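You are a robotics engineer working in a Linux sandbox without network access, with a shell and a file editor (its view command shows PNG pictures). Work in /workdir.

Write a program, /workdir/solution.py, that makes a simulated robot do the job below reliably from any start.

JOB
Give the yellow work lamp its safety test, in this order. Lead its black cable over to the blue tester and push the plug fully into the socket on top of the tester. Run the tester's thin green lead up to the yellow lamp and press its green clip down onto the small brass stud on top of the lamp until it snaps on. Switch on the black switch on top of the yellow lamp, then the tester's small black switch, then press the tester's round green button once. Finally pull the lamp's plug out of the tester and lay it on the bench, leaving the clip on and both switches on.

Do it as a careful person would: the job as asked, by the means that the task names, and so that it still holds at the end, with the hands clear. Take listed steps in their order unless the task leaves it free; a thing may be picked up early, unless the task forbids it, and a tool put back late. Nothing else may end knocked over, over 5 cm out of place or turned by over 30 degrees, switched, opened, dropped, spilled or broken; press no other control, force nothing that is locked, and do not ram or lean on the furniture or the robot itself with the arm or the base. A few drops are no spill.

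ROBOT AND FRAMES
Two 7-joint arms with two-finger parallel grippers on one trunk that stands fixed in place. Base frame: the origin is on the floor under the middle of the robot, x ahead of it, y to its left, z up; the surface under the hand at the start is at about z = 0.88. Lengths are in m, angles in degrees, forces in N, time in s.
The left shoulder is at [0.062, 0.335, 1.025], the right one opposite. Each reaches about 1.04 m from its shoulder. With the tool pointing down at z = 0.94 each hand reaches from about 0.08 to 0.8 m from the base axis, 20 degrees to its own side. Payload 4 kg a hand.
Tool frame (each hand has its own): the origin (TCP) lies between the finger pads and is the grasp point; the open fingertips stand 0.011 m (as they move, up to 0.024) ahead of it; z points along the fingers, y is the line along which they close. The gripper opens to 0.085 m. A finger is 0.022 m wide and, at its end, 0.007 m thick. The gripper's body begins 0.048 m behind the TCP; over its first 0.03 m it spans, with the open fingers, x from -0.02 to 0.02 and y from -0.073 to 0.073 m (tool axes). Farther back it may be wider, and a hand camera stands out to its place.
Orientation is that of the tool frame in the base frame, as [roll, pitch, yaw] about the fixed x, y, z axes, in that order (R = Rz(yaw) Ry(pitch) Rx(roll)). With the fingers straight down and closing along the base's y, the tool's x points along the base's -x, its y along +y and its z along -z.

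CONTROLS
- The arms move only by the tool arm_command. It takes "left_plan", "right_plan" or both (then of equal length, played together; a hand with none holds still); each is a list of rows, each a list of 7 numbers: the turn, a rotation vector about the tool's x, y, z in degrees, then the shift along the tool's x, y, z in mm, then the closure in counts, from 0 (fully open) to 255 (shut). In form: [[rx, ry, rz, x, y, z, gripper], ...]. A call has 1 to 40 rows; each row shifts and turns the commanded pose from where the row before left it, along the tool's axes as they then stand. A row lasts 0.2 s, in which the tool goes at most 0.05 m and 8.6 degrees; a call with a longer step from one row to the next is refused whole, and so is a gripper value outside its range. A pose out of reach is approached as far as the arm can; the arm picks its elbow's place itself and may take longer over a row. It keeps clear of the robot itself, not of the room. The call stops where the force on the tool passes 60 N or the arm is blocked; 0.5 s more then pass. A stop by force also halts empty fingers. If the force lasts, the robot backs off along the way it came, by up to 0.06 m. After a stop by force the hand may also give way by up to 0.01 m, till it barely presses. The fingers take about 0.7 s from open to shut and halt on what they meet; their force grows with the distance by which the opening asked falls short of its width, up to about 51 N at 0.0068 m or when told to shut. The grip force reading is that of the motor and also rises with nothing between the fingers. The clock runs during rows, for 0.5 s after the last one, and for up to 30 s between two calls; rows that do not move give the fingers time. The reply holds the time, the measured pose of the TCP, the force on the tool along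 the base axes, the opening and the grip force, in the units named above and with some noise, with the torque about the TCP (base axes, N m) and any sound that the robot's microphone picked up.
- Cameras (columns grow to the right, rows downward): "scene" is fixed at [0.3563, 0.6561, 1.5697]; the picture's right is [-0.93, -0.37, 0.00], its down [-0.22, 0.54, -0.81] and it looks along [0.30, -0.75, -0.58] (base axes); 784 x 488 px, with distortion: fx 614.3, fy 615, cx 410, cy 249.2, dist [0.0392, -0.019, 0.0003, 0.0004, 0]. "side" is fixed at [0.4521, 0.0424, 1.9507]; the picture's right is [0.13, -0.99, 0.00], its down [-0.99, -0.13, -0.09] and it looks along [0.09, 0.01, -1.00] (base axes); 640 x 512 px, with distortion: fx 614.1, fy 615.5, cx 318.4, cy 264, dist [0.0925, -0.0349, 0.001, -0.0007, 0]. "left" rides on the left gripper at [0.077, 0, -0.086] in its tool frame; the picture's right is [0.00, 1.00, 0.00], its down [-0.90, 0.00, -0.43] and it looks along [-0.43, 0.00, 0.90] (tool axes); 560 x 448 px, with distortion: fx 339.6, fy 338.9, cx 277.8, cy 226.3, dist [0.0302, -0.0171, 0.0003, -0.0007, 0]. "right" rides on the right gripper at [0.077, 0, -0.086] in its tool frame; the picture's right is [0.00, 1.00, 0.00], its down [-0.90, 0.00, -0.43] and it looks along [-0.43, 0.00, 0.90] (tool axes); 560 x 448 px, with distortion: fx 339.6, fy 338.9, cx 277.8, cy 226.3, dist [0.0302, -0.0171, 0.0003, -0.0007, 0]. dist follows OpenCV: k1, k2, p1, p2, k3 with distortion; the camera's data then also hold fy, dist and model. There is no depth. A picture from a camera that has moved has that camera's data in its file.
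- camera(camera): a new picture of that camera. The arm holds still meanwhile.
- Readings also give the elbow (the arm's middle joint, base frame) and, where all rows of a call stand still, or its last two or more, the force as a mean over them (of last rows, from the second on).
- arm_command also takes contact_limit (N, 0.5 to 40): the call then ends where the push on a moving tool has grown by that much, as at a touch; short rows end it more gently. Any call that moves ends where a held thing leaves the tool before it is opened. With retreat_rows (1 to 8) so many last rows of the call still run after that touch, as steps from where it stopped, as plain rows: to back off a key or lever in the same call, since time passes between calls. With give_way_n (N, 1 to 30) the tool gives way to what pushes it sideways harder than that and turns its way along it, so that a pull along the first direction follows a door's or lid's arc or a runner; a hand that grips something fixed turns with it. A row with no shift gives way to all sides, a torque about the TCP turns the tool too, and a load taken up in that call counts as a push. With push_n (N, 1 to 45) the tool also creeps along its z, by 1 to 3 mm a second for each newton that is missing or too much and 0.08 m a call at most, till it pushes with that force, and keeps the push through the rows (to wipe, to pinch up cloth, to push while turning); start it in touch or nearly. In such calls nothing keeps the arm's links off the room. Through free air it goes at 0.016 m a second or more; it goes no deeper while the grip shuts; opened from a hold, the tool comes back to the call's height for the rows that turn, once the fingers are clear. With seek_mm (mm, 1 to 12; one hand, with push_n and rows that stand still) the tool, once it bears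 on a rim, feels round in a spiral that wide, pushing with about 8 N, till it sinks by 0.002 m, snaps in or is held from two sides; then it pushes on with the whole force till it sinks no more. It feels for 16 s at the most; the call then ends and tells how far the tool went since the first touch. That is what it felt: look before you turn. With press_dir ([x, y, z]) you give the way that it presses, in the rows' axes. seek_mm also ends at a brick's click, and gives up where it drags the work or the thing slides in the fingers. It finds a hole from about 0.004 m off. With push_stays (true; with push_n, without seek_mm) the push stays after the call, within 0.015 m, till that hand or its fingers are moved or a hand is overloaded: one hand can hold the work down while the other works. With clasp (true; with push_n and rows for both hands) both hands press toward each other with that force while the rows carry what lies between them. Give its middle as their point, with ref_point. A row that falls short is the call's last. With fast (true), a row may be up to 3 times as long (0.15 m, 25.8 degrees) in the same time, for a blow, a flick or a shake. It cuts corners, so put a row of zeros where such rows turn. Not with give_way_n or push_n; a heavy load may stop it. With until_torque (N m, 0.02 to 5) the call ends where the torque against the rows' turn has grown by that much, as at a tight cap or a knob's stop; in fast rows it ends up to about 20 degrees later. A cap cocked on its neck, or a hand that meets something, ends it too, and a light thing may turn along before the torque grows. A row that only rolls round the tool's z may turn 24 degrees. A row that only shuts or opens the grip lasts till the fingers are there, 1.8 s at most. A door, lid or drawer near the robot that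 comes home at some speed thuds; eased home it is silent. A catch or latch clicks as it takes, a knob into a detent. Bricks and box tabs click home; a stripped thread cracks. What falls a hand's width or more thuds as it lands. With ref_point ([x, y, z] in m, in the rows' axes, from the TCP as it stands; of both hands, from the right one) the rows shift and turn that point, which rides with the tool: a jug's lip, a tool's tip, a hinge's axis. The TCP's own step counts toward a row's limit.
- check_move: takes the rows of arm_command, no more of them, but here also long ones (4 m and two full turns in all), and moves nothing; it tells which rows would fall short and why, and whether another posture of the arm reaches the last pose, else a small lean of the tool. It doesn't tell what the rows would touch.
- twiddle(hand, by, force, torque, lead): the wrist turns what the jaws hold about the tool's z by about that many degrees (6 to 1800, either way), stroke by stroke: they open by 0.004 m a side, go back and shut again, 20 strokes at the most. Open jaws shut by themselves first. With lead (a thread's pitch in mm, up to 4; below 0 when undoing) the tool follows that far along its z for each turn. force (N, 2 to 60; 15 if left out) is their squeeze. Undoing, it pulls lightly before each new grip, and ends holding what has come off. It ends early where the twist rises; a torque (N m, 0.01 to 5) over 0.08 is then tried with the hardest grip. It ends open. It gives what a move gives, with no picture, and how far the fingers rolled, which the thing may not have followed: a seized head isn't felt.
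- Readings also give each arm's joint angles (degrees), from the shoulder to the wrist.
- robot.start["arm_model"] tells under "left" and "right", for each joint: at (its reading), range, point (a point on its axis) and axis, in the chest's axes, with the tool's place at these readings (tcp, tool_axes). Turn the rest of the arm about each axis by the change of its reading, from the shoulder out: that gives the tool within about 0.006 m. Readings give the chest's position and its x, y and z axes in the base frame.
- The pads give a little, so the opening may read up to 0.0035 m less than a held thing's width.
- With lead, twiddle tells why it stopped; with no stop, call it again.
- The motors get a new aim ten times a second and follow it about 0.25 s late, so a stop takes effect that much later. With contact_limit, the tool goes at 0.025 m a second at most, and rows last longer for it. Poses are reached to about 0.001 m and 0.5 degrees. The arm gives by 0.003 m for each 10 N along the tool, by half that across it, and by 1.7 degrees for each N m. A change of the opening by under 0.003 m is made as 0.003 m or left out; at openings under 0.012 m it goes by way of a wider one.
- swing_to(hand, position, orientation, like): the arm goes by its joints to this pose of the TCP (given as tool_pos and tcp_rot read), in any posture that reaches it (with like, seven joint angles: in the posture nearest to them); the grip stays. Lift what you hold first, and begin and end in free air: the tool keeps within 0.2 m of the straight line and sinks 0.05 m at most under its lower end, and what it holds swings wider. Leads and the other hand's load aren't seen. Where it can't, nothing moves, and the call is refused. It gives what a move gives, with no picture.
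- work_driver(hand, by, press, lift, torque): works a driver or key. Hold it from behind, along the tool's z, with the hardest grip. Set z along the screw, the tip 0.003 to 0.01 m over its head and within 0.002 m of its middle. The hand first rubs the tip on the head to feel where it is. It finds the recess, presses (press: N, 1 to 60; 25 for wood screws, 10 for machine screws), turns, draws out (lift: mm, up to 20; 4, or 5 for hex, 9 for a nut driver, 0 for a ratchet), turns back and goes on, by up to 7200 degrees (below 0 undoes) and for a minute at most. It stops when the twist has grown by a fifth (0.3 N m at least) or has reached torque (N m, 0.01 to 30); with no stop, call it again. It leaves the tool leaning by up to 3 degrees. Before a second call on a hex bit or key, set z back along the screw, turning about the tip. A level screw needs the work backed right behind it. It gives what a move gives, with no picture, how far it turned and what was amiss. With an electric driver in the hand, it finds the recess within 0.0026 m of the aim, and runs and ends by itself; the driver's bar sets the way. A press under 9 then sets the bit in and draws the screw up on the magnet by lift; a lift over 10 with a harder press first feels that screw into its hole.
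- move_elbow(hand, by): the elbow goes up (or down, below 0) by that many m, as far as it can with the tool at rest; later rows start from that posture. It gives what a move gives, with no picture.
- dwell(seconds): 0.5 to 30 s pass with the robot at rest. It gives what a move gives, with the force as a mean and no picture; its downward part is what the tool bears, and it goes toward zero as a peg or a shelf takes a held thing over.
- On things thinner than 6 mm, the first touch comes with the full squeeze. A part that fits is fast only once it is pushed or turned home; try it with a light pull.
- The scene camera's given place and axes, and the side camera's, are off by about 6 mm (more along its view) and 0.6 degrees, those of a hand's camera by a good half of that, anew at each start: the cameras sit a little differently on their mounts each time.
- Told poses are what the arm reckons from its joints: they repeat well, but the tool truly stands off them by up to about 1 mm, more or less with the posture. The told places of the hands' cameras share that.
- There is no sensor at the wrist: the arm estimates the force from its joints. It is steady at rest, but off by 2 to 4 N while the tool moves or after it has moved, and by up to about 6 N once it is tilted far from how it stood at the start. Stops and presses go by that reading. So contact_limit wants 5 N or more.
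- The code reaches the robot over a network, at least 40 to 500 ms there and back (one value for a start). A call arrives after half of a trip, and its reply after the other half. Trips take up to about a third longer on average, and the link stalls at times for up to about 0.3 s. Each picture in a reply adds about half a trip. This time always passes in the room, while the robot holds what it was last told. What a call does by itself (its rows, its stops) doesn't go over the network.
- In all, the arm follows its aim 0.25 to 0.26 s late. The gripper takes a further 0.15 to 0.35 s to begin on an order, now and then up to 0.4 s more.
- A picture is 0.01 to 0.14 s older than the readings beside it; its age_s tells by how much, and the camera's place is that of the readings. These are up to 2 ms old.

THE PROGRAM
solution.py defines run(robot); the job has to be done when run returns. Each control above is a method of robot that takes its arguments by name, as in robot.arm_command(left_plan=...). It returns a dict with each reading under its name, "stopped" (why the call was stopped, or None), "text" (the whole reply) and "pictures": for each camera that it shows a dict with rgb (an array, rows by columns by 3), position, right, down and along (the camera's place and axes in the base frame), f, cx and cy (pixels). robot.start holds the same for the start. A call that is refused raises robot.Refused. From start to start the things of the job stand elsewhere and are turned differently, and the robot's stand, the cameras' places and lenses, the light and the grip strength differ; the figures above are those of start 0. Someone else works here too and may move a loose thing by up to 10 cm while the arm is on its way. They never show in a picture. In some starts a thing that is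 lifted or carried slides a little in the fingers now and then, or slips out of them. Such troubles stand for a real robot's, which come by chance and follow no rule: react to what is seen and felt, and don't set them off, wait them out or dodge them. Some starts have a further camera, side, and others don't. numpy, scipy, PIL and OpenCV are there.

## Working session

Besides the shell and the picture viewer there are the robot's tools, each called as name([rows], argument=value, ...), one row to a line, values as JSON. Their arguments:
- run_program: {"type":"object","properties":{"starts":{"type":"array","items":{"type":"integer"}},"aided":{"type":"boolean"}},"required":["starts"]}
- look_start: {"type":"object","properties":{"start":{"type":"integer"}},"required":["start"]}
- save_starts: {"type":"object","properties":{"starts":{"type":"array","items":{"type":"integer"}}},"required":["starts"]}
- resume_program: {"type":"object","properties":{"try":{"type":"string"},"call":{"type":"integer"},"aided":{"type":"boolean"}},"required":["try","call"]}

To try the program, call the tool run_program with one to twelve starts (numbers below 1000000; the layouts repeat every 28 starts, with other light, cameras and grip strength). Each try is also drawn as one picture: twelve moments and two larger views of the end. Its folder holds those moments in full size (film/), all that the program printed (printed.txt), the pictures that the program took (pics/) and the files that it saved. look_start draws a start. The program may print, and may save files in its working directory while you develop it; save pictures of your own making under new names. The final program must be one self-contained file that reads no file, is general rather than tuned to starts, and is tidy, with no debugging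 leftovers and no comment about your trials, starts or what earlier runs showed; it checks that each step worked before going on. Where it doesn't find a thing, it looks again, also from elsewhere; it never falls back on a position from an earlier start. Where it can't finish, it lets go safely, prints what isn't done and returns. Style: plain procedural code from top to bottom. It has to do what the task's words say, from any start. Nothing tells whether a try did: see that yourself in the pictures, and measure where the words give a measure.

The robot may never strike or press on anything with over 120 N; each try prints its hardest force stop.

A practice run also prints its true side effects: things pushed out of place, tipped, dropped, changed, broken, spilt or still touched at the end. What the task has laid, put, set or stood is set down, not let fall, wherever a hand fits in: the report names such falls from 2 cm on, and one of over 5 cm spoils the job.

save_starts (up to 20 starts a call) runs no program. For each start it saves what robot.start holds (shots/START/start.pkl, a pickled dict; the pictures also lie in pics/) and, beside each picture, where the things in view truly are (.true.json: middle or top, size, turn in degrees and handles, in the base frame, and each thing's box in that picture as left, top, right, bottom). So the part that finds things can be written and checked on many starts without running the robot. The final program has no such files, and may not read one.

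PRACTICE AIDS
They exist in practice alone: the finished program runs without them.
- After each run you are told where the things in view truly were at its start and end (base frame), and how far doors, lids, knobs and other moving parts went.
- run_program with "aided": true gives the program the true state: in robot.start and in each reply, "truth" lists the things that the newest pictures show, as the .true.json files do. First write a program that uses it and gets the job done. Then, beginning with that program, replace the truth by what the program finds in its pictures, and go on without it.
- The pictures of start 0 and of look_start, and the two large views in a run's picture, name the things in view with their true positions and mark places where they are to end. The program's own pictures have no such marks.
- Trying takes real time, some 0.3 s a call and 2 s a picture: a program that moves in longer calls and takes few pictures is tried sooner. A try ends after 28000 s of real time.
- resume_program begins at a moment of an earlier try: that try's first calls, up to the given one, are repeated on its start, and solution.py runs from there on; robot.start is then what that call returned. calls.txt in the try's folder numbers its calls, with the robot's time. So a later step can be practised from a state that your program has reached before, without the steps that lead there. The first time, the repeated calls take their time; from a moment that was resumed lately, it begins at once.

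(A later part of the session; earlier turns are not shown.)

```bash
cd /workdir; cat dev/parts/00_head.py dev/parts/10_geometry.py dev/parts/20_arm.py
```

```text
"""Safety test of the yellow work lamp, for a robot with two arms.

All lengths are in metres, angles in degrees and forces in newtons. Poses are 4 x 4 matrices in the base frame.
"""
import itertools
import math

import cv2
import numpy as np
from scipy.optimize import least_squares
from scipy.spatial.distance import cdist
from scipy.spatial.transform import Rotation

HANDS = ("left", "right")
UP = np.array([0.0, 0.0, 1.0])
BENCH_Z = 0.88
OPEN = 0.085
WRIST_TO_TCP = 0.3095
CAMERA_PLACE = np.array([0.077, 0.0, -0.086])
CAMERA_SIGHT = np.array([-0.34, 0.0, 0.94])

# The tester's frame lies on the bench under its socket; the tester is bolted to the bench.
FIXTURES = {
    "tester": ((-0.082, -0.062, 0.0), (0.082, 0.202, 0.061)),
    "plate": ((-0.1, -0.08, 0.0), (0.1, 0.222, 0.008)),
    "socket": ((-0.043, -0.043, 0.0), (0.043, 0.043, 0.097)),
    "tester switch": ((-0.05, 0.15, 0.0), (-0.01, 0.17, 0.082)),
    "button": ((-0.043, 0.092, 0.0), (-0.017, 0.118, 0.07)),
    "wall": ((0.335, -2.0, 0.0), (0.6, 1.0, 1.0)),
    "shelf": ((0.095, -2.0, 0.515), (0.6, 0.72, 0.8)),
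    "free outlet": ((0.295, 0.247, 0.112), (0.4, 0.343, 0.208)),
    "tester's outlet": ((0.265, -0.025, 0.09), (0.4, 0.075, 0.208)),
    "lamp's outlet": ((0.265, 0.515, 0.09), (0.4, 0.615, 0.208)),
    "heat gun": ((-0.125, -0.48, 0.0), (0.2, -0.345, 0.37)),
    "heat gun's lead": ((0.15, -0.42, 0.0), (0.4, -0.165, 0.26)),
}

# A lamp's frame lies on the bench under its middle; x points to the stud, y to its back.
LAMP_PARTS = {
    "head": ((-0.067, -0.026, 0.0), (0.067, 0.026, 0.171)),
    "yoke": ((-0.08, -0.016, 0.0), (0.08, 0.016, 0.135)),
    "foot": ((-0.07, -0.052, 0.0), (0.07, 0.052, 0.014)),
    "switch": ((-0.008, -0.016, 0.17), (0.008, 0.016, 0.193)),
}

# The plug's frame lies in the middle of its body; the pins point along -z and the cable leaves along -y.
PLUG_HALF = np.array([0.018, 0.02, 0.0145])

known = {}


# ---------------------------------------------------------------- geometry

def unit(vector):
    vector = np.asarray(vector, float)
    return vector / np.maximum(np.linalg.norm(vector, axis=-1, keepdims=True), 1e-12)


def wrapped(degrees):
    return (degrees + 180.0) % 360.0 - 180.0


def bearing(vector):
    """Compass angle of a vector's horizontal part, in degrees."""
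    return np.degrees(np.arctan2(vector[..., 1], vector[..., 0]))


def level(degrees):
    """The horizontal unit vector with this bearing."""
    return np.array([math.cos(math.radians(degrees)), math.sin(math.radians(degrees)), 0.0])


def angle_between(first, second):
    return np.degrees(np.arccos(np.clip(np.sum(unit(first) * unit(second), axis=-1), -1, 1)))


def turn(axis, degrees):
    return Rotation.from_rotvec(unit(axis) * math.radians(degrees)).as_matrix()


def frame(rotation=np.eye(3), position=(0, 0, 0)):
    pose = np.eye(4)
    pose[:3, :3] = rotation
    pose[:3, 3] = position
    return pose


def small_move(six):
    """The pose made of a shift (m) and a rotation vector (rad)."""
    return frame(Rotation.from_rotvec(six[3:]).as_matrix(), six[:3])


def shifted(pose, by):
    return frame(pose[:3, :3], pose[:3, 3] + by)


def backed(pose, distance):
    """A tool pose drawn back along its fingers."""
    return shifted(pose, -distance * pose[:3, 2])


def placed(pose, points):
    return np.asarray(points, float) @ pose[:3, :3].T + pose[:3, 3]


def inverse(pose):
    return frame(pose[:3, :3].T, -pose[:3, :3].T @ pose[:3, 3])


def turn_between(first, second):
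    return math.degrees(Rotation.from_matrix(first[:3, :3].T @ second[:3, :3]).magnitude())


def tool_pose(position, heading, tilt, roll=0.0):
    """Fingers leaning by tilt toward heading; with no roll the camera is on the upper side."""
    down = np.diag([1.0, -1.0, -1.0])
    return frame(turn(UP, heading) @ turn([0, 1, 0], -tilt) @ down @ turn(UP, roll), position)


def between(first, second, shares):
    """Poses on the straight way from first to second; both may be stacks of poses."""
    first, second = np.broadcast_arrays(first, second)
    spin = Rotation.from_matrix(np.swapaxes(first[..., :3, :3], -1, -2) @ second[..., :3, :3]).as_rotvec()
    poses = []
    for share in shares:
        pose = first + share * (second - first)
        pose[..., :3, :3] = first[..., :3, :3] @ Rotation.from_rotvec(spin * share).as_matrix()
        poses.append(pose)
    return poses


def box(pose, low, high):
    """An obstacle: a box between two corners given in the axes of pose."""
    low, high = np.array(low, float), np.array(high, float)
    return inverse(pose @ frame(position=(low + high) / 2)), (high - low) / 2


def box_distance(obstacle, points):
    to_box, half = obstacle
    beyond = np.abs(placed(to_box, points)) - half
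    return np.linalg.norm(np.maximum(beyond, 0), axis=-1) + np.minimum(beyond.max(axis=-1), 0)


# ---------------------------------------------------------------- model of the arms

def arm_chain(hand, angles):
    """Tool poses, joint points and joint axes for a stack of joint angles."""
    model = known["model"][hand]
    count = len(angles)
    rotation, origin = np.tile(np.eye(3), (count, 1, 1)), np.tile(known["chest"], (count, 1))
    points, axes = np.empty((count, 7, 3)), np.empty((count, 7, 3))
    for joint in range(7):
        point, axis = np.array(model["point"][joint]), unit(model["axis"][joint])
        points[:, joint], axes[:, joint] = rotation @ point + origin, rotation @ axis
        angle = np.radians(angles[:, joint] - model["at"][joint])[:, None, None]
        skew = np.cross(np.eye(3), axis)
        rotation = rotation @ (np.eye(3) + np.sin(angle) * skew + (1 - np.cos(angle)) * (skew @ skew))
        origin = points[:, joint] - rotation @ point
    tool = np.tile(np.eye(4), (count, 1, 1))
    tool[:, :3, :3] = rotation @ unit(model["tool_axes"]).T
    tool[:, :3, 3] = rotation @ model["tcp"] + origin
    return tool, points, axes


def jacobian(tool, points, axes):
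    return np.concatenate([np.cross(axes, tool[:, None, :3, 3] - points), axes], axis=2).transpose(0, 2, 1)


def pose_error(tool, goal):
    spin = goal[:, :3, :3] @ tool[:, :3, :3].transpose(0, 2, 1)
    return np.hstack([goal[:, :3, 3] - tool[:, :3, 3], Rotation.from_matrix(spin).as_rotvec()])


def step_joints(hand, angles, goal, rounds):
    """Joint angles nearer to the goal poses by the least joint motion, as the arm chooses them."""
    for _ in range(rounds):
        tool, points, axes = arm_chain(hand, angles)
        slope = jacobian(tool, points, axes)
        pull = np.linalg.solve(slope @ slope.transpose(0, 2, 1) + 1e-4 * np.eye(6), pose_error(tool, goal)[..., None])
        change = np.degrees(slope.transpose(0, 2, 1) @ pull)[..., 0]
        angles = angles + change / np.maximum(1, np.abs(change).max(axis=1, keepdims=True) / 25)
    return angles


def elbow_up(hand, goal):
    """Joint angles for a stack of tool poses, with the elbow above the line from shoulder to wrist."""
    _, points, _ = arm_chain(hand, np.zeros((1, 7)))
    upper, fore = np.linalg.norm(points[0, 3] - points[0, 1]), np.linalg.norm(points[0, 5] - points[0, 3])
    line = goal[:, :3, 3] - WRIST_TO_TCP * goal[:, :3, 2] - points[0, 1]
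    span = np.clip(np.linalg.norm(line, axis=1), 0.2, upper + fore - 0.004)
    angles = np.zeros((len(goal), 7))
    angles[:, 0] = -bearing(line) if hand == "left" else bearing(line)
    angles[:, 1] = angle_between(line, UP) - np.degrees(np.arccos((upper**2 + span**2 - fore**2) / (2 * upper * span)))
    angles[:, 3] = 180 - np.degrees(np.arccos((upper**2 + fore**2 - span**2) / (2 * upper * fore)))
    angles[:, 5] = 45.0
    for _ in range(12):
        tool, points, axes = arm_chain(hand, angles)
        wrist = axes[:, 4:].transpose(0, 2, 1)
        normal = wrist.transpose(0, 2, 1) @ wrist + 0.02 * np.eye(3)
        change = np.degrees(np.linalg.solve(normal, wrist.transpose(0, 2, 1) @ pose_error(tool, goal)[:, 3:, None]))
        angles[:, 4:] += np.clip(change[..., 0], -35, 35)
    return step_joints(hand, angles, goal, 5)


def tip_reach(width):
    """How far the fingertips stand ahead of the TCP at this opening."""
    return 0.024 - 0.013 * (width / OPEN) ** 2.3


def hand_balls(width):
    """Balls (x, y, z, radius) in the tool frame that cover the hand at this opening."""
    tip, half = tip_reach(width), width / 2
    finger = [(x, half + 0.004, tip - back, 0.004) for x in (-0.007, 0.007) for back in (0.004, 0.016, 0.03)]
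    finger += [(0, half + 0.013, tip - 0.036, 0.014), (0, 0.5 * half + 0.028, tip - 0.058, 0.02),
               (0, 0.25 * half + 0.042, -0.07, 0.021), (0.06, 0.027, -0.172, 0.034), (-0.048, 0.01, -0.1, 0.021)]
    body = [(0, 0, -0.075, 0.032), (0, 0, -0.11, 0.042), (0.083, 0, -0.098, 0.025), (-0.048, 0, -0.125, 0.027)]
    body += [(0, 0, z, 0.048) for z in (-0.15, -0.19, -0.23, -0.27)]
    return np.array(finger + [(x, -y, z, radius) for x, y, z, radius in finger] + body)


def arm_balls(tool, points, width, load=None):
    """Centres and radii of balls that cover hand, load and arm, for stacks of postures."""
    balls = hand_balls(width) if load is None else np.vstack([hand_balls(width), load])
    centres = [balls[:, :3] @ tool[:, :3, :3].transpose(0, 2, 1) + tool[:, None, :3, 3]]
    radii = [balls[:, 3]]
    for first, last, sizes in ((1, 3, (0.055, 0.05, 0.05, 0.05, 0.055, 0.07)), (3, 5, (0.06, 0.047, 0.045, 0.05, 0.06))):
        share = np.linspace(0, 1, len(sizes) + 1)[1:, None]
        centres.append(points[:, None, first] * (1 - share) + points[:, None, last] * share)
        radii.append(sizes)
    return np.concatenate(centres, axis=1), np.concatenate(radii)
```

```bash
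cd /workdir; cat dev/parts/30_room.py dev/parts/40_motion.py
```

```text
# ---------------------------------------------------------------- what the arms must keep off

def obstacles(leave_out=()):
    """Boxes round the furniture and round the things found so far, with some room to spare."""
    boxes = {"bench": box(frame(), (0.24, -2, 0.7), (1.2, 0.7, BENCH_Z)),
             "trunk": box(frame(), (-0.2, -0.42, 0.7), (0.17, 0.42, 0.9))}
    if "tester" in known:
        for name, (low, high) in FIXTURES.items():
            boxes[name] = box(known["tester"], low, high)
    for name in ("lamp", "other lamp"):
        if name in known:
            spare = 0.0 if name == "lamp" else 0.012
            for part, (low, high) in LAMP_PARTS.items():
                boxes[f"{name} {part}"] = box(known[name], np.array(low) - spare, np.array(high) + spare)
    if "clip" in known:
        boxes["clip"] = box(known["clip"], (-0.014, -0.014, -0.017), (0.014, 0.014, 0.019))
    if "plug" in known:
        boxes["plug"] = box(known["plug"], -PLUG_HALF - 0.002, PLUG_HALF + 0.002)
    return [obstacle for name, obstacle in boxes.items() if name not in leave_out]


def clearance(hand, angles, width, load=None, leave_out=()):
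    """Least room between the arm and anything else for a stack of postures; negative past a joint's limit."""
    tool, points, _ = arm_chain(hand, angles)
    centres, radii = arm_balls(tool, points, width, load)
    room = np.full(len(angles), 0.2)
    for obstacle in obstacles(leave_out):
        room = np.minimum(room, (box_distance(obstacle, centres) - radii).min(axis=1))
    if "other arm" not in leave_out:
        other = other_hand(hand)
        other_tool, other_points, _ = arm_chain(other, joints(other)[None])
        other_centres, other_radii = arm_balls(other_tool, other_points, OPEN)
        big = other_radii > 0.012
        gaps = cdist(centres.reshape(-1, 3), other_centres[0, big]) - other_radii[big]
        room = np.minimum(room, (gaps.min(axis=1).reshape(len(angles), -1) - radii).min(axis=1) - 0.025)
    limits = np.array(known["model"][hand]["range"]) + [3, -3]
    limits[3, 0] = 16.0
    outside = ((angles < limits[:, 0]) | (angles > limits[:, 1])).any(axis=1)
    return np.where(outside, -1.0, room)


def room_at(hand, poses, width, load=None, leave_out=()):
    """Clearance at each of these tool poses with the elbow up, negative where it is out of reach."""
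    poses = np.asarray(poses).reshape(-1, 4, 4)
    room = np.full(len(poses), -1.0)
    wrist = poses[:, :3, 3] - WRIST_TO_TCP * poses[:, :3, 2]
    near = np.flatnonzero(np.linalg.norm(wrist - shoulder(hand), axis=1) < 0.73)
    if len(near):
        angles = elbow_up(hand, poses[near])
        reached = np.abs(pose_error(arm_chain(hand, angles)[0], poses[near])).max(axis=1) < 0.001
        reached &= np.abs(angles[:, 5]) > 10
        room[near] = np.where(reached, clearance(hand, angles, width, load, leave_out + ("other arm",)), -1.0)
    return room


def trace(hand, routes, width, load=None, leave_out=()):
    """Plays routes (lists of poses from the present one on) on the model; gives a cost each, infinite if blocked."""
    routes = np.asarray(routes)
    angles = np.tile(joints(hand), (len(routes), 1))
    first = arm_chain(hand, angles[:1])[0][0]
    least = min(0.001, clearance(hand, angles[:1], width, load, leave_out)[0] - 0.001)
    cost, alive, behind = np.zeros(len(routes)), np.arange(len(routes)), np.tile(first, (len(routes), 1, 1))
    for leg in range(routes.shape[1]):
        error = pose_error(behind, routes[:, leg])
        length = np.linalg.norm(error[:, :3], axis=1) + 0.15 * np.linalg.norm(error[:, 3:], axis=1)
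        steps = int(length[alive].max() / 0.02) + 1
        for goal in between(behind, routes[:, leg], np.arange(1, steps + 1) / steps):
            moved = step_joints(hand, angles[alive], goal[alive], 3)
            room = clearance(hand, moved, width, load, leave_out)
            fine = np.abs(pose_error(arm_chain(hand, moved)[0], goal[alive])).max(axis=1) < 0.002
            swing = np.abs(moved - angles[alive]).max(axis=1)
            cramped = np.clip(1 - room / 0.04, 0, 1) ** 2 + np.clip(1 - moved[:, 3] / 30, 0, 1)
            cost[alive] += length[alive] / steps * (1 + 6 * cramped) + 0.001 * swing
            angles[alive] = moved
            alive = alive[fine & (room > least) & (swing < 25)]
            if not len(alive):
                return np.full(len(routes), np.inf)
        behind = routes[:, leg]
    return np.where(np.isin(np.arange(len(routes)), alive), cost, np.inf)


def detours(hand, goal, count, spread):
    """Routes to goal over two poses on the way, scattered round the straight way and round the joints' way."""
    start, random = aim(hand), known["random"]
    shares = np.array([[1 / 3], [2 / 3]])
    by_joints = arm_chain(hand, joints(hand) * (1 - shares) + elbow_up(hand, goal[None]) * shares)[0]
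    ways = [np.array(between(start, goal, shares[:, 0])), by_joints]
    routes = [[*way, goal] for way in ways]
    for index in range(count):
        size = spread * random.uniform(0.15, 1)
        common = random.normal(0, 0.08, 3) + [-0.03, 0, 0.08]
        vias = []
        for via, end in zip(ways[index % 2], (start, goal)):
            near_end = via[:3, 3] + random.uniform(0, 1) * (end[:3, 3] - via[:3, 3])
            spin = Rotation.from_rotvec(size * random.normal(0, 0.25, 3)).as_matrix()
            vias.append(frame(spin @ via[:3, :3], near_end + size * (common + random.normal(0, 0.04, 3))))
        routes.append([*vias, goal])
    return np.array(routes)


# ---------------------------------------------------------------- moving the arms

def other_hand(hand):
    return HANDS[hand == "left"]


def shoulder(hand):
    return np.array(known["model"][hand]["point"][1]) + known["chest"]


def joints(hand):
    return np.array(known["reading"][f"{hand}_joint angles"], float)


def measured(hand):
    reading = known["reading"]
    rotation = Rotation.from_euler("xyz", reading[f"{hand}_tcp_rot"], degrees=True).as_matrix()
    return frame(rotation, reading[f"{hand}_tool_pos"])


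def aim(hand):
    """The pose that the hand was last told to take."""
    return known["aim"][hand]


def force(hand):
    return np.array(known["reading"][f"{hand}_wrist_force"], float)


def opening(hand):
    return known["reading"][f"{hand}_width"]


def send(hand, rows, **options):
    """Plays rows on one hand; tells whether they ran to their end."""
    for first in range(0, len(rows), 40):
        plan = [[float(value) for value in row] + [known["closure"][hand]] for row in rows[first:first + 40]]
        known["reading"] = known["robot"].arm_command(**{f"{hand}_plan": plan}, **options)
        if known["reading"]["stopped"] or "push_n" in options:
            known["aim"][hand] = measured(hand)
            return not known["reading"]["stopped"]
    return True


def rows_along(start, poses, pace):
    rows = []
    for goal in poses:
        shift = goal[:3, 3] - start[:3, 3]
        spin = Rotation.from_matrix(start[:3, :3].T @ goal[:3, :3]).as_rotvec(degrees=True)
        count = int(max(np.linalg.norm(shift) / pace, np.linalg.norm(spin) / min(8.0, 300 * pace))) + 1
        for pose in between(start, goal, np.arange(count) / count):
            rows.append(np.r_[spin / count, 1000 * pose[:3, :3].T @ shift / count])
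        start = goal
    return rows


def move(hand, *poses, pace=0.035, **options):
    """Straight moves through these poses, at pace metres a row; tells whether nothing stopped them."""
    rows = rows_along(aim(hand), poses, pace)
    known["aim"][hand] = poses[-1]
    return send(hand, rows + [np.zeros(6)], **options)


def forget_strain(hand):
    """In free air: makes the aim agree with the arm again, if a touch has left them apart."""
    if np.linalg.norm(aim(hand)[:3, 3] - measured(hand)[:3, 3]) > 0.003 or turn_between(aim(hand), measured(hand)) > 1.5:
        known["aim"][hand] = measured(hand)


def settle_at(hand, goal, pace=0.015):
    """Moves to a pose in free air and takes out what the arm misses it by."""
    move(hand, goal, pace=pace)
    for _ in range(3):
        if np.linalg.norm(goal[:3, 3] - measured(hand)[:3, 3]) < 0.0005 and turn_between(goal, measured(hand)) < 0.5:
            break
        move(hand, aim(hand) @ inverse(measured(hand)) @ goal)


def set_fingers(hand, width):
    known["closure"][hand] = int(np.clip(round(255 * (1 - width / OPEN)), 0, 255))
    send(hand, [np.zeros(6)])


def raise_elbow(hand):
    ideal = arm_chain(hand, elbow_up(hand, aim(hand)[None]))[1][0, 3]
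    elbow = np.array(known["reading"][f"{hand}_elbow"])
    if np.linalg.norm(ideal - elbow) > 0.06 and ideal[2] - elbow[2] > 0.005:
        try:
            known["reading"] = known["robot"].move_elbow(hand=hand, by=float(ideal[2] - elbow[2]))
        except known["robot"].Refused:
            return


def travel(hand, goal, load=None, leave_out=(), pace=0.035, extra_cost=None):
    """Takes the hand to a pose by a way that is clear of everything known; tells whether it got there."""
    forget_strain(hand)
    for count, spread in ((40, 0.7), (200, 1.3), (400, 1.8)):
        routes = detours(hand, goal, count, spread)
        cost = trace(hand, routes, opening(hand), load, leave_out)
        if extra_cost:
            cost = cost + [extra_cost(route) for route in routes]
        if np.isfinite(cost.min()):
            arrived = move(hand, *routes[np.argmin(cost)], pace=pace)
            arrived = arrived and np.linalg.norm(goal[:3, 3] - measured(hand)[:3, 3]) < 0.008
            if arrived:
                raise_elbow(hand)
            return arrived
    return False


def rest_pose(hand):
    side = 1 if hand == "left" else -1
    return tool_pose((0.42, side * 0.36, 1.27), 0, 35)


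def swing_to_rest(hand):
    """Swings a hand that is well above the bench to its rest, in the posture with the elbow up."""
    goal = rest_pose(hand)
    known["reading"] = known["robot"].swing_to(
        hand=hand, position=goal[:3, 3].tolist(), like=elbow_up(hand, goal[None])[0].tolist(),
        orientation=Rotation.from_matrix(goal[:3, :3]).as_euler("xyz", degrees=True).tolist())
    known["aim"][hand] = measured(hand)


def park(hand):
    """Takes an empty hand back to its rest."""
    goal = rest_pose(hand)
    if np.linalg.norm(aim(hand)[:3, 3] - goal[:3, 3]) > 0.01 or turn_between(aim(hand), goal) > 3:
        if not travel(hand, goal):
            return False
    if np.abs(joints(hand) - elbow_up(hand, goal[None])[0]).max() > 20:
        swing_to_rest(hand)
    return True
```

```bash
cd /workdir; cat dev/parts/50_camera.py dev/dbg.py dev/x_collect.py dev/lib.py dev/pm.py dev/mont.py dev/summ.py
```

```text
# ---------------------------------------------------------------- cameras

def take_picture(camera):
    """A new view: the picture, the camera's corrected pose and, for a hand camera, the hand's state."""
    view = dict(known["robot"].camera(camera=camera)["pictures"][camera], camera=camera)
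    view["told"] = frame(unit([view["right"], view["down"], view["along"]]).T, view["position"])
    view["pose"] = view["told"] @ known["mount error"].get(camera, np.eye(4))
    view["arms"] = {hand: (joints(hand), opening(hand)) for hand in HANDS}
    if camera in HANDS:
        view["tool"] = measured(camera)
    return view


def project(view, points):
    local = (np.asarray(points, float) - view["pose"][:3, 3]) @ view["pose"][:3, :3]
    depth = np.maximum(local[..., 2], 1e-3)
    x, y = np.clip(local[..., 0] / depth, -1.5, 1.5), np.clip(local[..., 1] / depth, -1.5, 1.5)
    k1, k2, p1, p2, k3 = view.get("dist", np.zeros(5))
    square = x * x + y * y
    scale = 1 + square * (k1 + square * (k2 + square * k3))
    return np.stack([view["f"] * (x * scale + 2 * p1 * x * y + p2 * (square + 2 * x * x)) + view["cx"],
                     view.get("fy", view["f"]) * (y * scale + p1 * (square + 2 * y * y) + 2 * p2 * x * y) + view["cy"]], -1)


def camera_rays(view, pixels):
    """Directions of these pixels in the camera's own axes."""
    lens = np.array([[view["f"], 0, view["cx"]], [0, view.get("fy", view["f"]), view["cy"]], [0, 0, 1]])
    flat = cv2.undistortPoints(np.asarray(pixels, float).reshape(-1, 1, 2), lens, np.array(view.get("dist", np.zeros(5))))
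    return unit(np.c_[flat[:, 0], np.ones(len(flat))])


def on_plane(pose, rays, height):
    """Where rays from a camera pose meet a level plane."""
    rays = rays @ pose[:3, :3].T
    return pose[:3, 3] + rays * ((height - pose[2, 3]) / rays[:, 2])[:, None]


def pixels_at(view, pixels, height):
    return on_plane(view["pose"], camera_rays(view, pixels), height)


def sample(image, pixels):
    """Image values at a grid or list of pixel positions; zero outside the picture."""
    grid = np.asarray(pixels, np.float32).reshape(len(pixels), -1, 2)
    return cv2.remap(np.asarray(image, np.float32), grid[..., 0], grid[..., 1], cv2.INTER_LINEAR)


def viewing_pose(target, distance, heading, tilt, roll=0.0):
    """The tool pose from which the hand camera has target in clear view, just beyond the fingertips."""
    pose = tool_pose(target, heading, tilt, roll)
    return shifted(pose, -pose[:3, :3] @ (CAMERA_PLACE + distance * CAMERA_SIGHT))


def calibrate(hand, views):
    """Finds how the hand camera sits on its mount, from the grain of the bench as seen from several poses."""
    finder = cv2.SIFT_create(1500, contrastThreshold=0.008)
    features = []
    for view in views:
        spots, looks = finder.detectAndCompute(cv2.cvtColor(view["rgb"], cv2.COLOR_RGB2GRAY), None)
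        features.append((camera_rays(view, [spot.pt for spot in spots]), looks))
    pairs = []
    for first, second in itertools.combinations(range(len(views)), 2):
        matches = cv2.BFMatcher(crossCheck=True).match(features[first][1], features[second][1])
        rays = features[first][0][[m.queryIdx for m in matches]], features[second][0][[m.trainIdx for m in matches]]
        gap = on_plane(views[first]["told"], rays[0], BENCH_Z) - on_plane(views[second]["told"], rays[1], BENCH_Z)
        close = np.linalg.norm(gap, axis=1) < 0.02
        pairs.append((views[first]["told"], rays[0][close], views[second]["told"], rays[1][close]))

    def misfit(guess):
        error, height = small_move(guess[:6]), BENCH_Z + guess[6]
        gaps = [(on_plane(one @ error, rays, height) - on_plane(two @ error, others, height))[:, :2].ravel()
                for one, rays, two, others in pairs]
        return np.concatenate(gaps + [guess * [0.1, 0.1, 0.1, 0.05, 0.05, 0.05, 0.2]])

    guess = np.zeros(7)
    for scale in (0.004, 0.0015, 0.0005):
        guess = least_squares(misfit, guess, loss="cauchy", f_scale=scale, x_scale=0.001).x
    known["mount error"][hand] = small_move(guess[:6])
    for view in views:
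        view["pose"] = view["told"] @ known["mount error"][hand]
    return guess, misfit(guess)


def T(name):
    for t in known.get("truth", []):
        if t["name"] == name: return t
def note(tag, h):
    r = known["reading"]
    print(tag, h, 't', r['time_s'], np.round(measured(h)[:3, 3], 4), r[h + '_tcp_rot'], 'q', np.round(joints(h)).astype(int).tolist(), 'F', r[h + '_wrist_force'], 'T', r[h + '_ft_torque'], 'w', r[h + '_width'],
          [l[:110] for l in r['text'].split('\n') if not l.startswith(('left_', 'right_', 'left joints', 'right joints', 'chest', 'time_s', 'stops so'))])
def begin(robot, model=None):
    known.update(robot=robot, reading=robot.start, model=robot.start.get("arm_model", model), chest=np.array(robot.start["chest position"]),
                 random=np.random.default_rng(0), closure={h: 0 for h in HANDS})
    known["mount error"] = {}
    known["aim"] = {h: measured(h) for h in HANDS}
    known["truth"] = robot.start.get("truth", [])
def truth_frames():
    o = T('test outlet on top of the appliance tester')['centre']
    known['tester'] = frame(position=(o[0], o[1], BENCH_Z))
    l = T('yellow task lamp'); known['lamp'] = frame(turn(UP, l['yaw']), (l['centre'][0], l['centre'][1], BENCH_Z))
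    known['other lamp'] = frame(turn(UP, -90), (o[0] + 0.05, o[1] + 0.625, BENCH_Z))
def best_views(hand, target, distance, wants):
    out = []
    for h0, t0 in wants:
        c = [(h, t) for h in range(-150, 151, 15) for t in range(0, 71, 10)]
        poses = [viewing_pose(target, distance, h, t) for h, t in c]
        room = room_at(hand, poses, OPEN)
        cost = [abs(h - h0) / 2 + abs(t - t0) + (1000 if r < 0.02 else 0) for (h, t), r in zip(c, room)]
        if min(cost) < 1000: out.append(poses[int(np.argmin(cost))])
    return out

import pickle
def run(robot):
    begin(robot); truth_frames()
    saved = {'truth': known['truth'], 'model': known['model']}
    for h in HANDS:
        if measured(h)[2, 3] < 1.2: move(h, shifted(measured(h), [0, 0, 0.07]))
        swing_to_rest(h); note('rest', h)
    saved['fixed'] = [take_picture(c) for c in robot.start['pictures'] if c not in HANDS]
    for h in HANDS:
        s = 1 if h == 'left' else -1
        views = []
        for p, hd, tl in [((0.45, 0.22, 1.27), -10, 50), ((0.5, 0.12, 1.25), -30, 35), ((0.45, 0.12, 1.2), 0, 10), ((0.47, 0.15, 1.17), -90, 15), ((0.45, 0.2, 1.17), 80, 15)]:
            ok = travel(h, tool_pose((p[0], p[1] * s, p[2]), hd * s, tl)); note(f'cal {ok}', h)
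            views.append(take_picture(h))
        g, r = calibrate(h, views); print(np.round(g[:3] * 1000, 2), np.round(np.degrees(g[3:6]), 2), round(g[6] * 1000, 2), len(r), np.median(np.abs(r)))
        saved[h + ' cal'] = views
        def shoot(name, target, distance, wants):
            saved[h + ' ' + name] = []
            for pose in best_views(h, target, distance, wants):
                ok = travel(h, pose); note(f'{name} {ok}', h)
                if ok: saved[h + ' ' + name].append(take_picture(h))
        plug = np.array(T('yellow task lamp plug')['centre']) + [0, 0, 0.008]
        if h == 'left':
            shoot('lamp', placed(known['lamp'], (0.02, 0, 0.17)), 0.19, [(-45, 20), (30, 20), (0, 45)])
            shoot('clip', placed(known['tester'], (-0.08, 0.315, 0.017)), 0.19, [(-60, 45), (40, 20), (0, 60)])
        else:
            shoot('tester', placed(known['tester'], (-0.01, 0.07, 0.08)), 0.26, [(-30, 20), (30, 20), (90, 20)])
        shoot('plug', plug, 0.19, [(-50, 45), (50, 45), (0, 20), (0, 60)])
        print(park(h)); note('park', h)
    pickle.dump(saved, open('views.pkl', 'wb'))
import glob,types,sys,pickle,numpy as np
def source(skip=()):
    return ''.join(open(f).read() for f in sorted(glob.glob('/workdir/dev/parts/*.py')) if not any(s in f for s in skip))
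def load():
    m=types.ModuleType('sol'); src=source(); open('/tmp/sol_src.py','w').write(src); exec(compile(src,'/tmp/sol_src.py','exec'),m.__dict__); return m
def start(s): return pickle.load(open(f'/workdir/shots/{s}/start.pkl','rb'))
import sys,glob,cv2,os
sys.path.insert(0,'/workdir/dev')
from mont import mont
d=sys.argv[1]; pats=sys.argv[3:] or ['*']
fs=sorted(set(f for p in pats for f in glob.glob(f'{d}/pics/{p}.png')))
cols=3 if len(fs)>4 else 2
if len(fs)>9: cols=4
mont([cv2.imread(f)[...,::-1] for f in fs],cols,sys.argv[2],[os.path.basename(f) for f in fs])
import pickle, sys, numpy as np, cv2
def mont(imgs, cols, out, labels=None):
    h=max(i.shape[0] for i in imgs); w=max(i.shape[1] for i in imgs)
    rows=(len(imgs)+cols-1)//cols
    M=np.zeros((rows*h,cols*w,3),np.uint8)
    for k,i in enumerate(imgs):
        r,c=divmod(k,cols); M[r*h:r*h+i.shape[0],c*w:c*w+i.shape[1]]=i
        if labels: cv2.putText(M,str(labels[k]),(c*w+4,r*h+18),cv2.FONT_HERSHEY_SIMPLEX,0.6,(255,0,255),2)
    cv2.imwrite(out,M[...,::-1])
if __name__=='__main__':
    cam=sys.argv[1]; ss=[int(x) for x in sys.argv[3:]]
    imgs=[pickle.load(open(f'/workdir/shots/{s}/start.pkl','rb'))['pictures'][cam]['rgb'] for s in ss]
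    mont(imgs,3,sys.argv[2],ss)
import pickle, json, glob, os, numpy as np
def truth(s):
    T={}
    for f in glob.glob(f'/workdir/shots/{s}/pics/*.true.json'):
        for t in json.load(open(f))['things']:
            T.setdefault(t['name'],t)
    return T
if __name__=='__main__':
    names={}
    for s in sorted(int(x) for x in os.listdir('/workdir/shots')):
        T=truth(s)
        for n in T: names[n]=names.get(n,0)+1
        st=pickle.load(open(f'/workdir/shots/{s}/start.pkl','rb'))
        def g(n,*ks):
            return [T[n].get(k) for k in ks] if n in T else None
        print(s,list(st['pictures']),st['left_tool_pos'],st['right_tool_pos'])
        print('   plug',g('yellow task lamp plug','centre','yaw','tilt','foot_top_z'),'out',g('test outlet on top of the appliance tester','centre','yaw'))
        print('   lamp',g('yellow task lamp','centre','yaw'),'clip',g('green earth clip','centre','yaw','tilt'))
    print(names)
```

```bash
cd /workdir; cat runs/008_start0/printed.txt | cut -c1-260; ls runs/008_start0 runs/008_start0/pics; python3 dev/pm.py runs/008_start0 /tmp/v/a.png '*left*'; python3 dev/pm.py runs/008_start0 /tmp/v/b.png '*right*'
```

```text
rest left t 8.1 [0.4199 0.3599 1.2695] [-180.0, -34.8, 0.2] q [-7, -16, 1, 88, -5, 73, 8] F [1.5, 1.2, -1.8] T [-0.09, -0.16, -0.05] w 0.0853 []
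rest right t 18.8 [ 0.4195 -0.3603  1.2698] [179.8, -35.2, 0.1] q [-8, -16, 1, 89, -5, 72, 9] F [-0.8, -0.3, -0.4] T [-0.08, -0.22, 0.05] w 0.0853 []
cal True left t 22.0 [0.449  0.2199 1.2706] [-180.0, -50.2, -10.1] q [-4, -20, -15, 100, -5, 49, 0] F [2.7, -0.4, -1.9] T [0.01, -0.04, 0.06] w 0.0853 []
cal True left t 24.8 [0.4994 0.1198 1.2504] [-180.0, -35.2, -30.1] q [3, 1, -20, 79, -4, 66, 8] F [1.8, 1.3, -2.2] T [-0.22, 0.11, -0.07] w 0.0853 []
cal True left t 27.6 [0.4493 0.1204 1.2005] [179.9, -10.2, -0.3] q [16, 13, -22, 65, 11, 94, -35] F [0.7, 1.7, 0.2] T [-0.27, 0.08, -0.09] w 0.0853 []
cal True left t 31.6 [0.4702 0.1498 1.1707] [-179.7, -15.1, -90.4] q [-8, 18, -32, 67, -5, 92, 67] F [1.1, 1.0, -1.1] T [-0.21, -0.04, -0.05] w 0.0853 []
cal True left t 38.0 [0.4498 0.2    1.1707] [179.5, -15.0, 79.8] q [19, 17, -15, 66, 19, 102, -110] F [-0.3, 0.3, -1.3] T [0.04, -0.03, -0.03] w 0.0853 []
[-0.59  1.05  2.77] [-0.08 -0.03 -0.32] 0.19 5555 0.0003390040423037477
lamp True left t 44.2 [0.602  0.2823 1.1344] [-179.8, -20.4, -45.2] q [-23, 24, -32, 67, 0, 76, 40] F [1.2, 1.0, -0.5] T [-0.2, 0.11, 0.02] w 0.0853 []
lamp True left t 48.2 [0.5955 0.2297 1.1339] [179.6, -20.3, 30.0] q [12, 22, -12, 67, 20, 79, -54] F [-0.4, 1.5, -1.4] T [-0.06, -0.09, -0.06] w 0.0853 []
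lamp True left t 51.0 [0.5643 0.2516 1.1138] [-179.9, -40.5, 0.1] q [1, 2, -14, 106, 18, 34, -26] F [1.2, 0.4, -2.7] T [0.0, -0.13, 0.04] w 0.0853 []
clip True left t 55.7 [0.4725 0.1688 0.9603] [179.9, -40.3, -44.8] q [-9, 11, -15, 130, -74, 23, 106] F [1.3, 1.0, -1.1] T [-0.31, 0.0, 0.03] w 0.0853 []
clip True left t 63.6 [0.4903 0.0887 0.9807] [179.7, -20.2, 44.9] q [60, 28, 27, 89, 8, 63, -84] F [0.5, 1.3, -1.1] T [-0.11, 0.04, 0.01] w 0.0853 []
clip True left t 69.3 [0.4378 0.0971 0.9334] [179.7, -60.3, 15.1] q [83, 32, 20, 130, 83, 49, -157] F [1.0, 1.7, -0.6] T [0.08, -0.09, 0.0] w 0.0853 []
plug True left t 78.1 [0.8231 0.1157 0.9756] [-179.7, -40.3, -45.3] q [1, 51, -14, 55, -18, 43, 48] F [2.2, 1.6, -0.6] T [-0.3, 0.14, -0.19] w 0.0853 []
plug True left t 82.2 [0.811  0.0352 0.972 ] [-179.7, -40.1, 29.7] q [41, 68, 47, 21, -9, 74, -58] F [1.8, 1.5, -1.5] T [-0.01, 0.11, 0.06] w 0.0853 []
plug True left t 85.2 [0.8137 0.0698 0.9848] [179.9, -30.2, -0.1] q [32, 55, 29, 41, -16, 59, -16] F [1.1, 1.5, -1.2] T [-0.06, 0.01, -0.13] w 0.0853 []
plug True left t 91.2 [0.7847 0.0697 0.9456] [-179.7, -60.0, -0.4] q [39, 46, 16, 89, -67, -19, 42] F [2.5, -0.1, -1.9] T [0.1, -0.17, 0.11] w 0.0853 []
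True
park left t 96.9 [0.4202 0.3611 1.2703] [180.0, -34.8, 0.1] q [2, -16, 7, 88, -1, 73, 5] F [0.6, 1.3, -1.9] T [-0.15, -0.15, -0.09] w 0.0853 []
cal True right t 99.3 [ 0.4497 -0.2192  1.2705] [-179.8, -49.7, 9.7] q [-5, -20, -16, 100, -5, 50, -1] F [-1.2, -1.8, 0.2] T [0.22, -0.2, 0.23] w 0.0853 []
cal True right t 102.1 [ 0.5001 -0.1193  1.2507] [-179.9, -35.0, 30.0] q [3, 1, -20, 78, -4, 66, 8] F [-1.0, -0.9, 0.8] T [0.11, -0.19, 0.26] w 0.0853 []
cal True right t 105.0 [ 0.4502 -0.1195  1.2012] [-179.9, -9.8, -0.1] q [16, 14, -22, 64, 11, 95, -36] F [-0.3, 0.2, 1.7] T [-0.12, -0.18, 0.08] w 0.0853 []
cal True right t 109.1 [ 0.4706 -0.1494  1.1711] [-179.9, -15.4, 89.7] q [-8, 18, -33, 67, -5, 92, 67] F [-0.7, -0.7, -0.2] T [-0.04, -0.19, -0.15] w 0.0853 []
cal True right t 115.6 [ 0.4504 -0.1992  1.1707] [179.8, -14.7, -79.8] q [20, 17, -12, 66, 18, 103, -109] F [1.3, 1.8, 0.2] T [-0.27, 0.09, -0.04] w 0.0853 []
[-3.52 -1.21 -8.39] [-0.2   0.06 -0.04] 0.23 4491 0.0005125866780398836
tester True right t 119.8 [ 0.5523 -0.1025  1.1133] [-179.7, -19.7, -30.2] q [21, 26, -23, 66, 29, 84, -74] F [-1.5, 0.0, -0.3] T [-0.03, -0.51, 0.08] w 0.0853 []
tester True right t 124.8 [ 0.5528 -0.1458  1.1131] [-179.7, -20.0, 29.8] q [-5, 18, -32, 79, 8, 66, 3] F [-1.1, 0.0, 0.2] T [-0.16, -0.1, 0.19] w 0.0853 []
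tester True right t 130.1 [ 0.59   -0.1674  1.1127] [-179.8, -20.4, 89.7] q [-2, 33, -17, 55, -11, 90, 77] F [-1.1, -0.2, -0.5] T [-0.11, -0.16, -0.16] w 0.0853 []
plug True right t 137.2 [0.7952 0.0904 0.961 ] [-179.6, -49.9, -15.4] q [49, 67, 24, 30, 23, 59, -67] F [-1.3, -1.4, 0.3] T [0.21, -0.01, 0.22] w 0.0853 []
plug True right t 142.5 [0.8221 0.0213 0.9737] [-179.6, -40.1, 44.6] q [13, 57, -18, 44, -4, 44, 29] F [-1.2, -0.8, 0.7] T [-0.01, -0.26, 0.08] w 0.0853 []
plug True right t 145.4 [0.8025 0.0694 0.9743] [-179.8, -39.9, -0.1] q [44, 60, 30, 37, -4, 52, -35] F [-0.2, -1.3, 0.6] T [0.11, -0.15, 0.11] w 0.0853 []
plug True right t 151.0 [0.7849 0.0698 0.9465] [-179.3, -59.6, -0.7] q [50, 55, 20, 68, 64, 25, -98] F [-2.0, -0.2, 0.3] T [-0.07, -0.21, 0.03] w 0.0853 []
True
park right t 159.5 [ 0.4203 -0.3605  1.2699] [-179.9, -34.9, -0.1] q [-7, -16, 2, 88, -5, 73, 9] F [-1.1, -0.7, 1.5] T [0.12, -0.1, 0.17] w 0.0853 []
runs/008_start0:
calls.txt
film
film.png
pics
printed.txt
solution.py
views.pkl

runs/008_start0/pics:
000_left.json
000_left.png
000_right.json
000_right.png
000_scene.json
000_scene.png
000_side.json
000_side.png
006_scene.json
006_scene.png
007_side.json
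007_side.png
009_left.json
009_left.png
012_left.json
012_left.png
014_left.json
014_left.png
017_left.json
017_left.png
020_left.json
020_left.png
023_left.json
023_left.png
025_left.json
025_left.png
028_left.json
028_left.png
030_left.json
030_left.png
034_left.json
034_left.png
038_left.json
038_left.png
042_left.json
042_left.png
045_left.json
045_left.png
047_left.json
047_left.png
051_left.json
051_left.png
055_right.json
055_right.png
058_right.json
058_right.png
060_right.json
060_right.png
063_right.json
063_right.png
066_right.json
066_right.png
068_right.json
068_right.png
072_right.json
072_right.png
076_right.json
076_right.png
080_right.json
080_right.png
083_right.json
083_right.png
086_right.json
086_right.png
089_right.json
089_right.png
```

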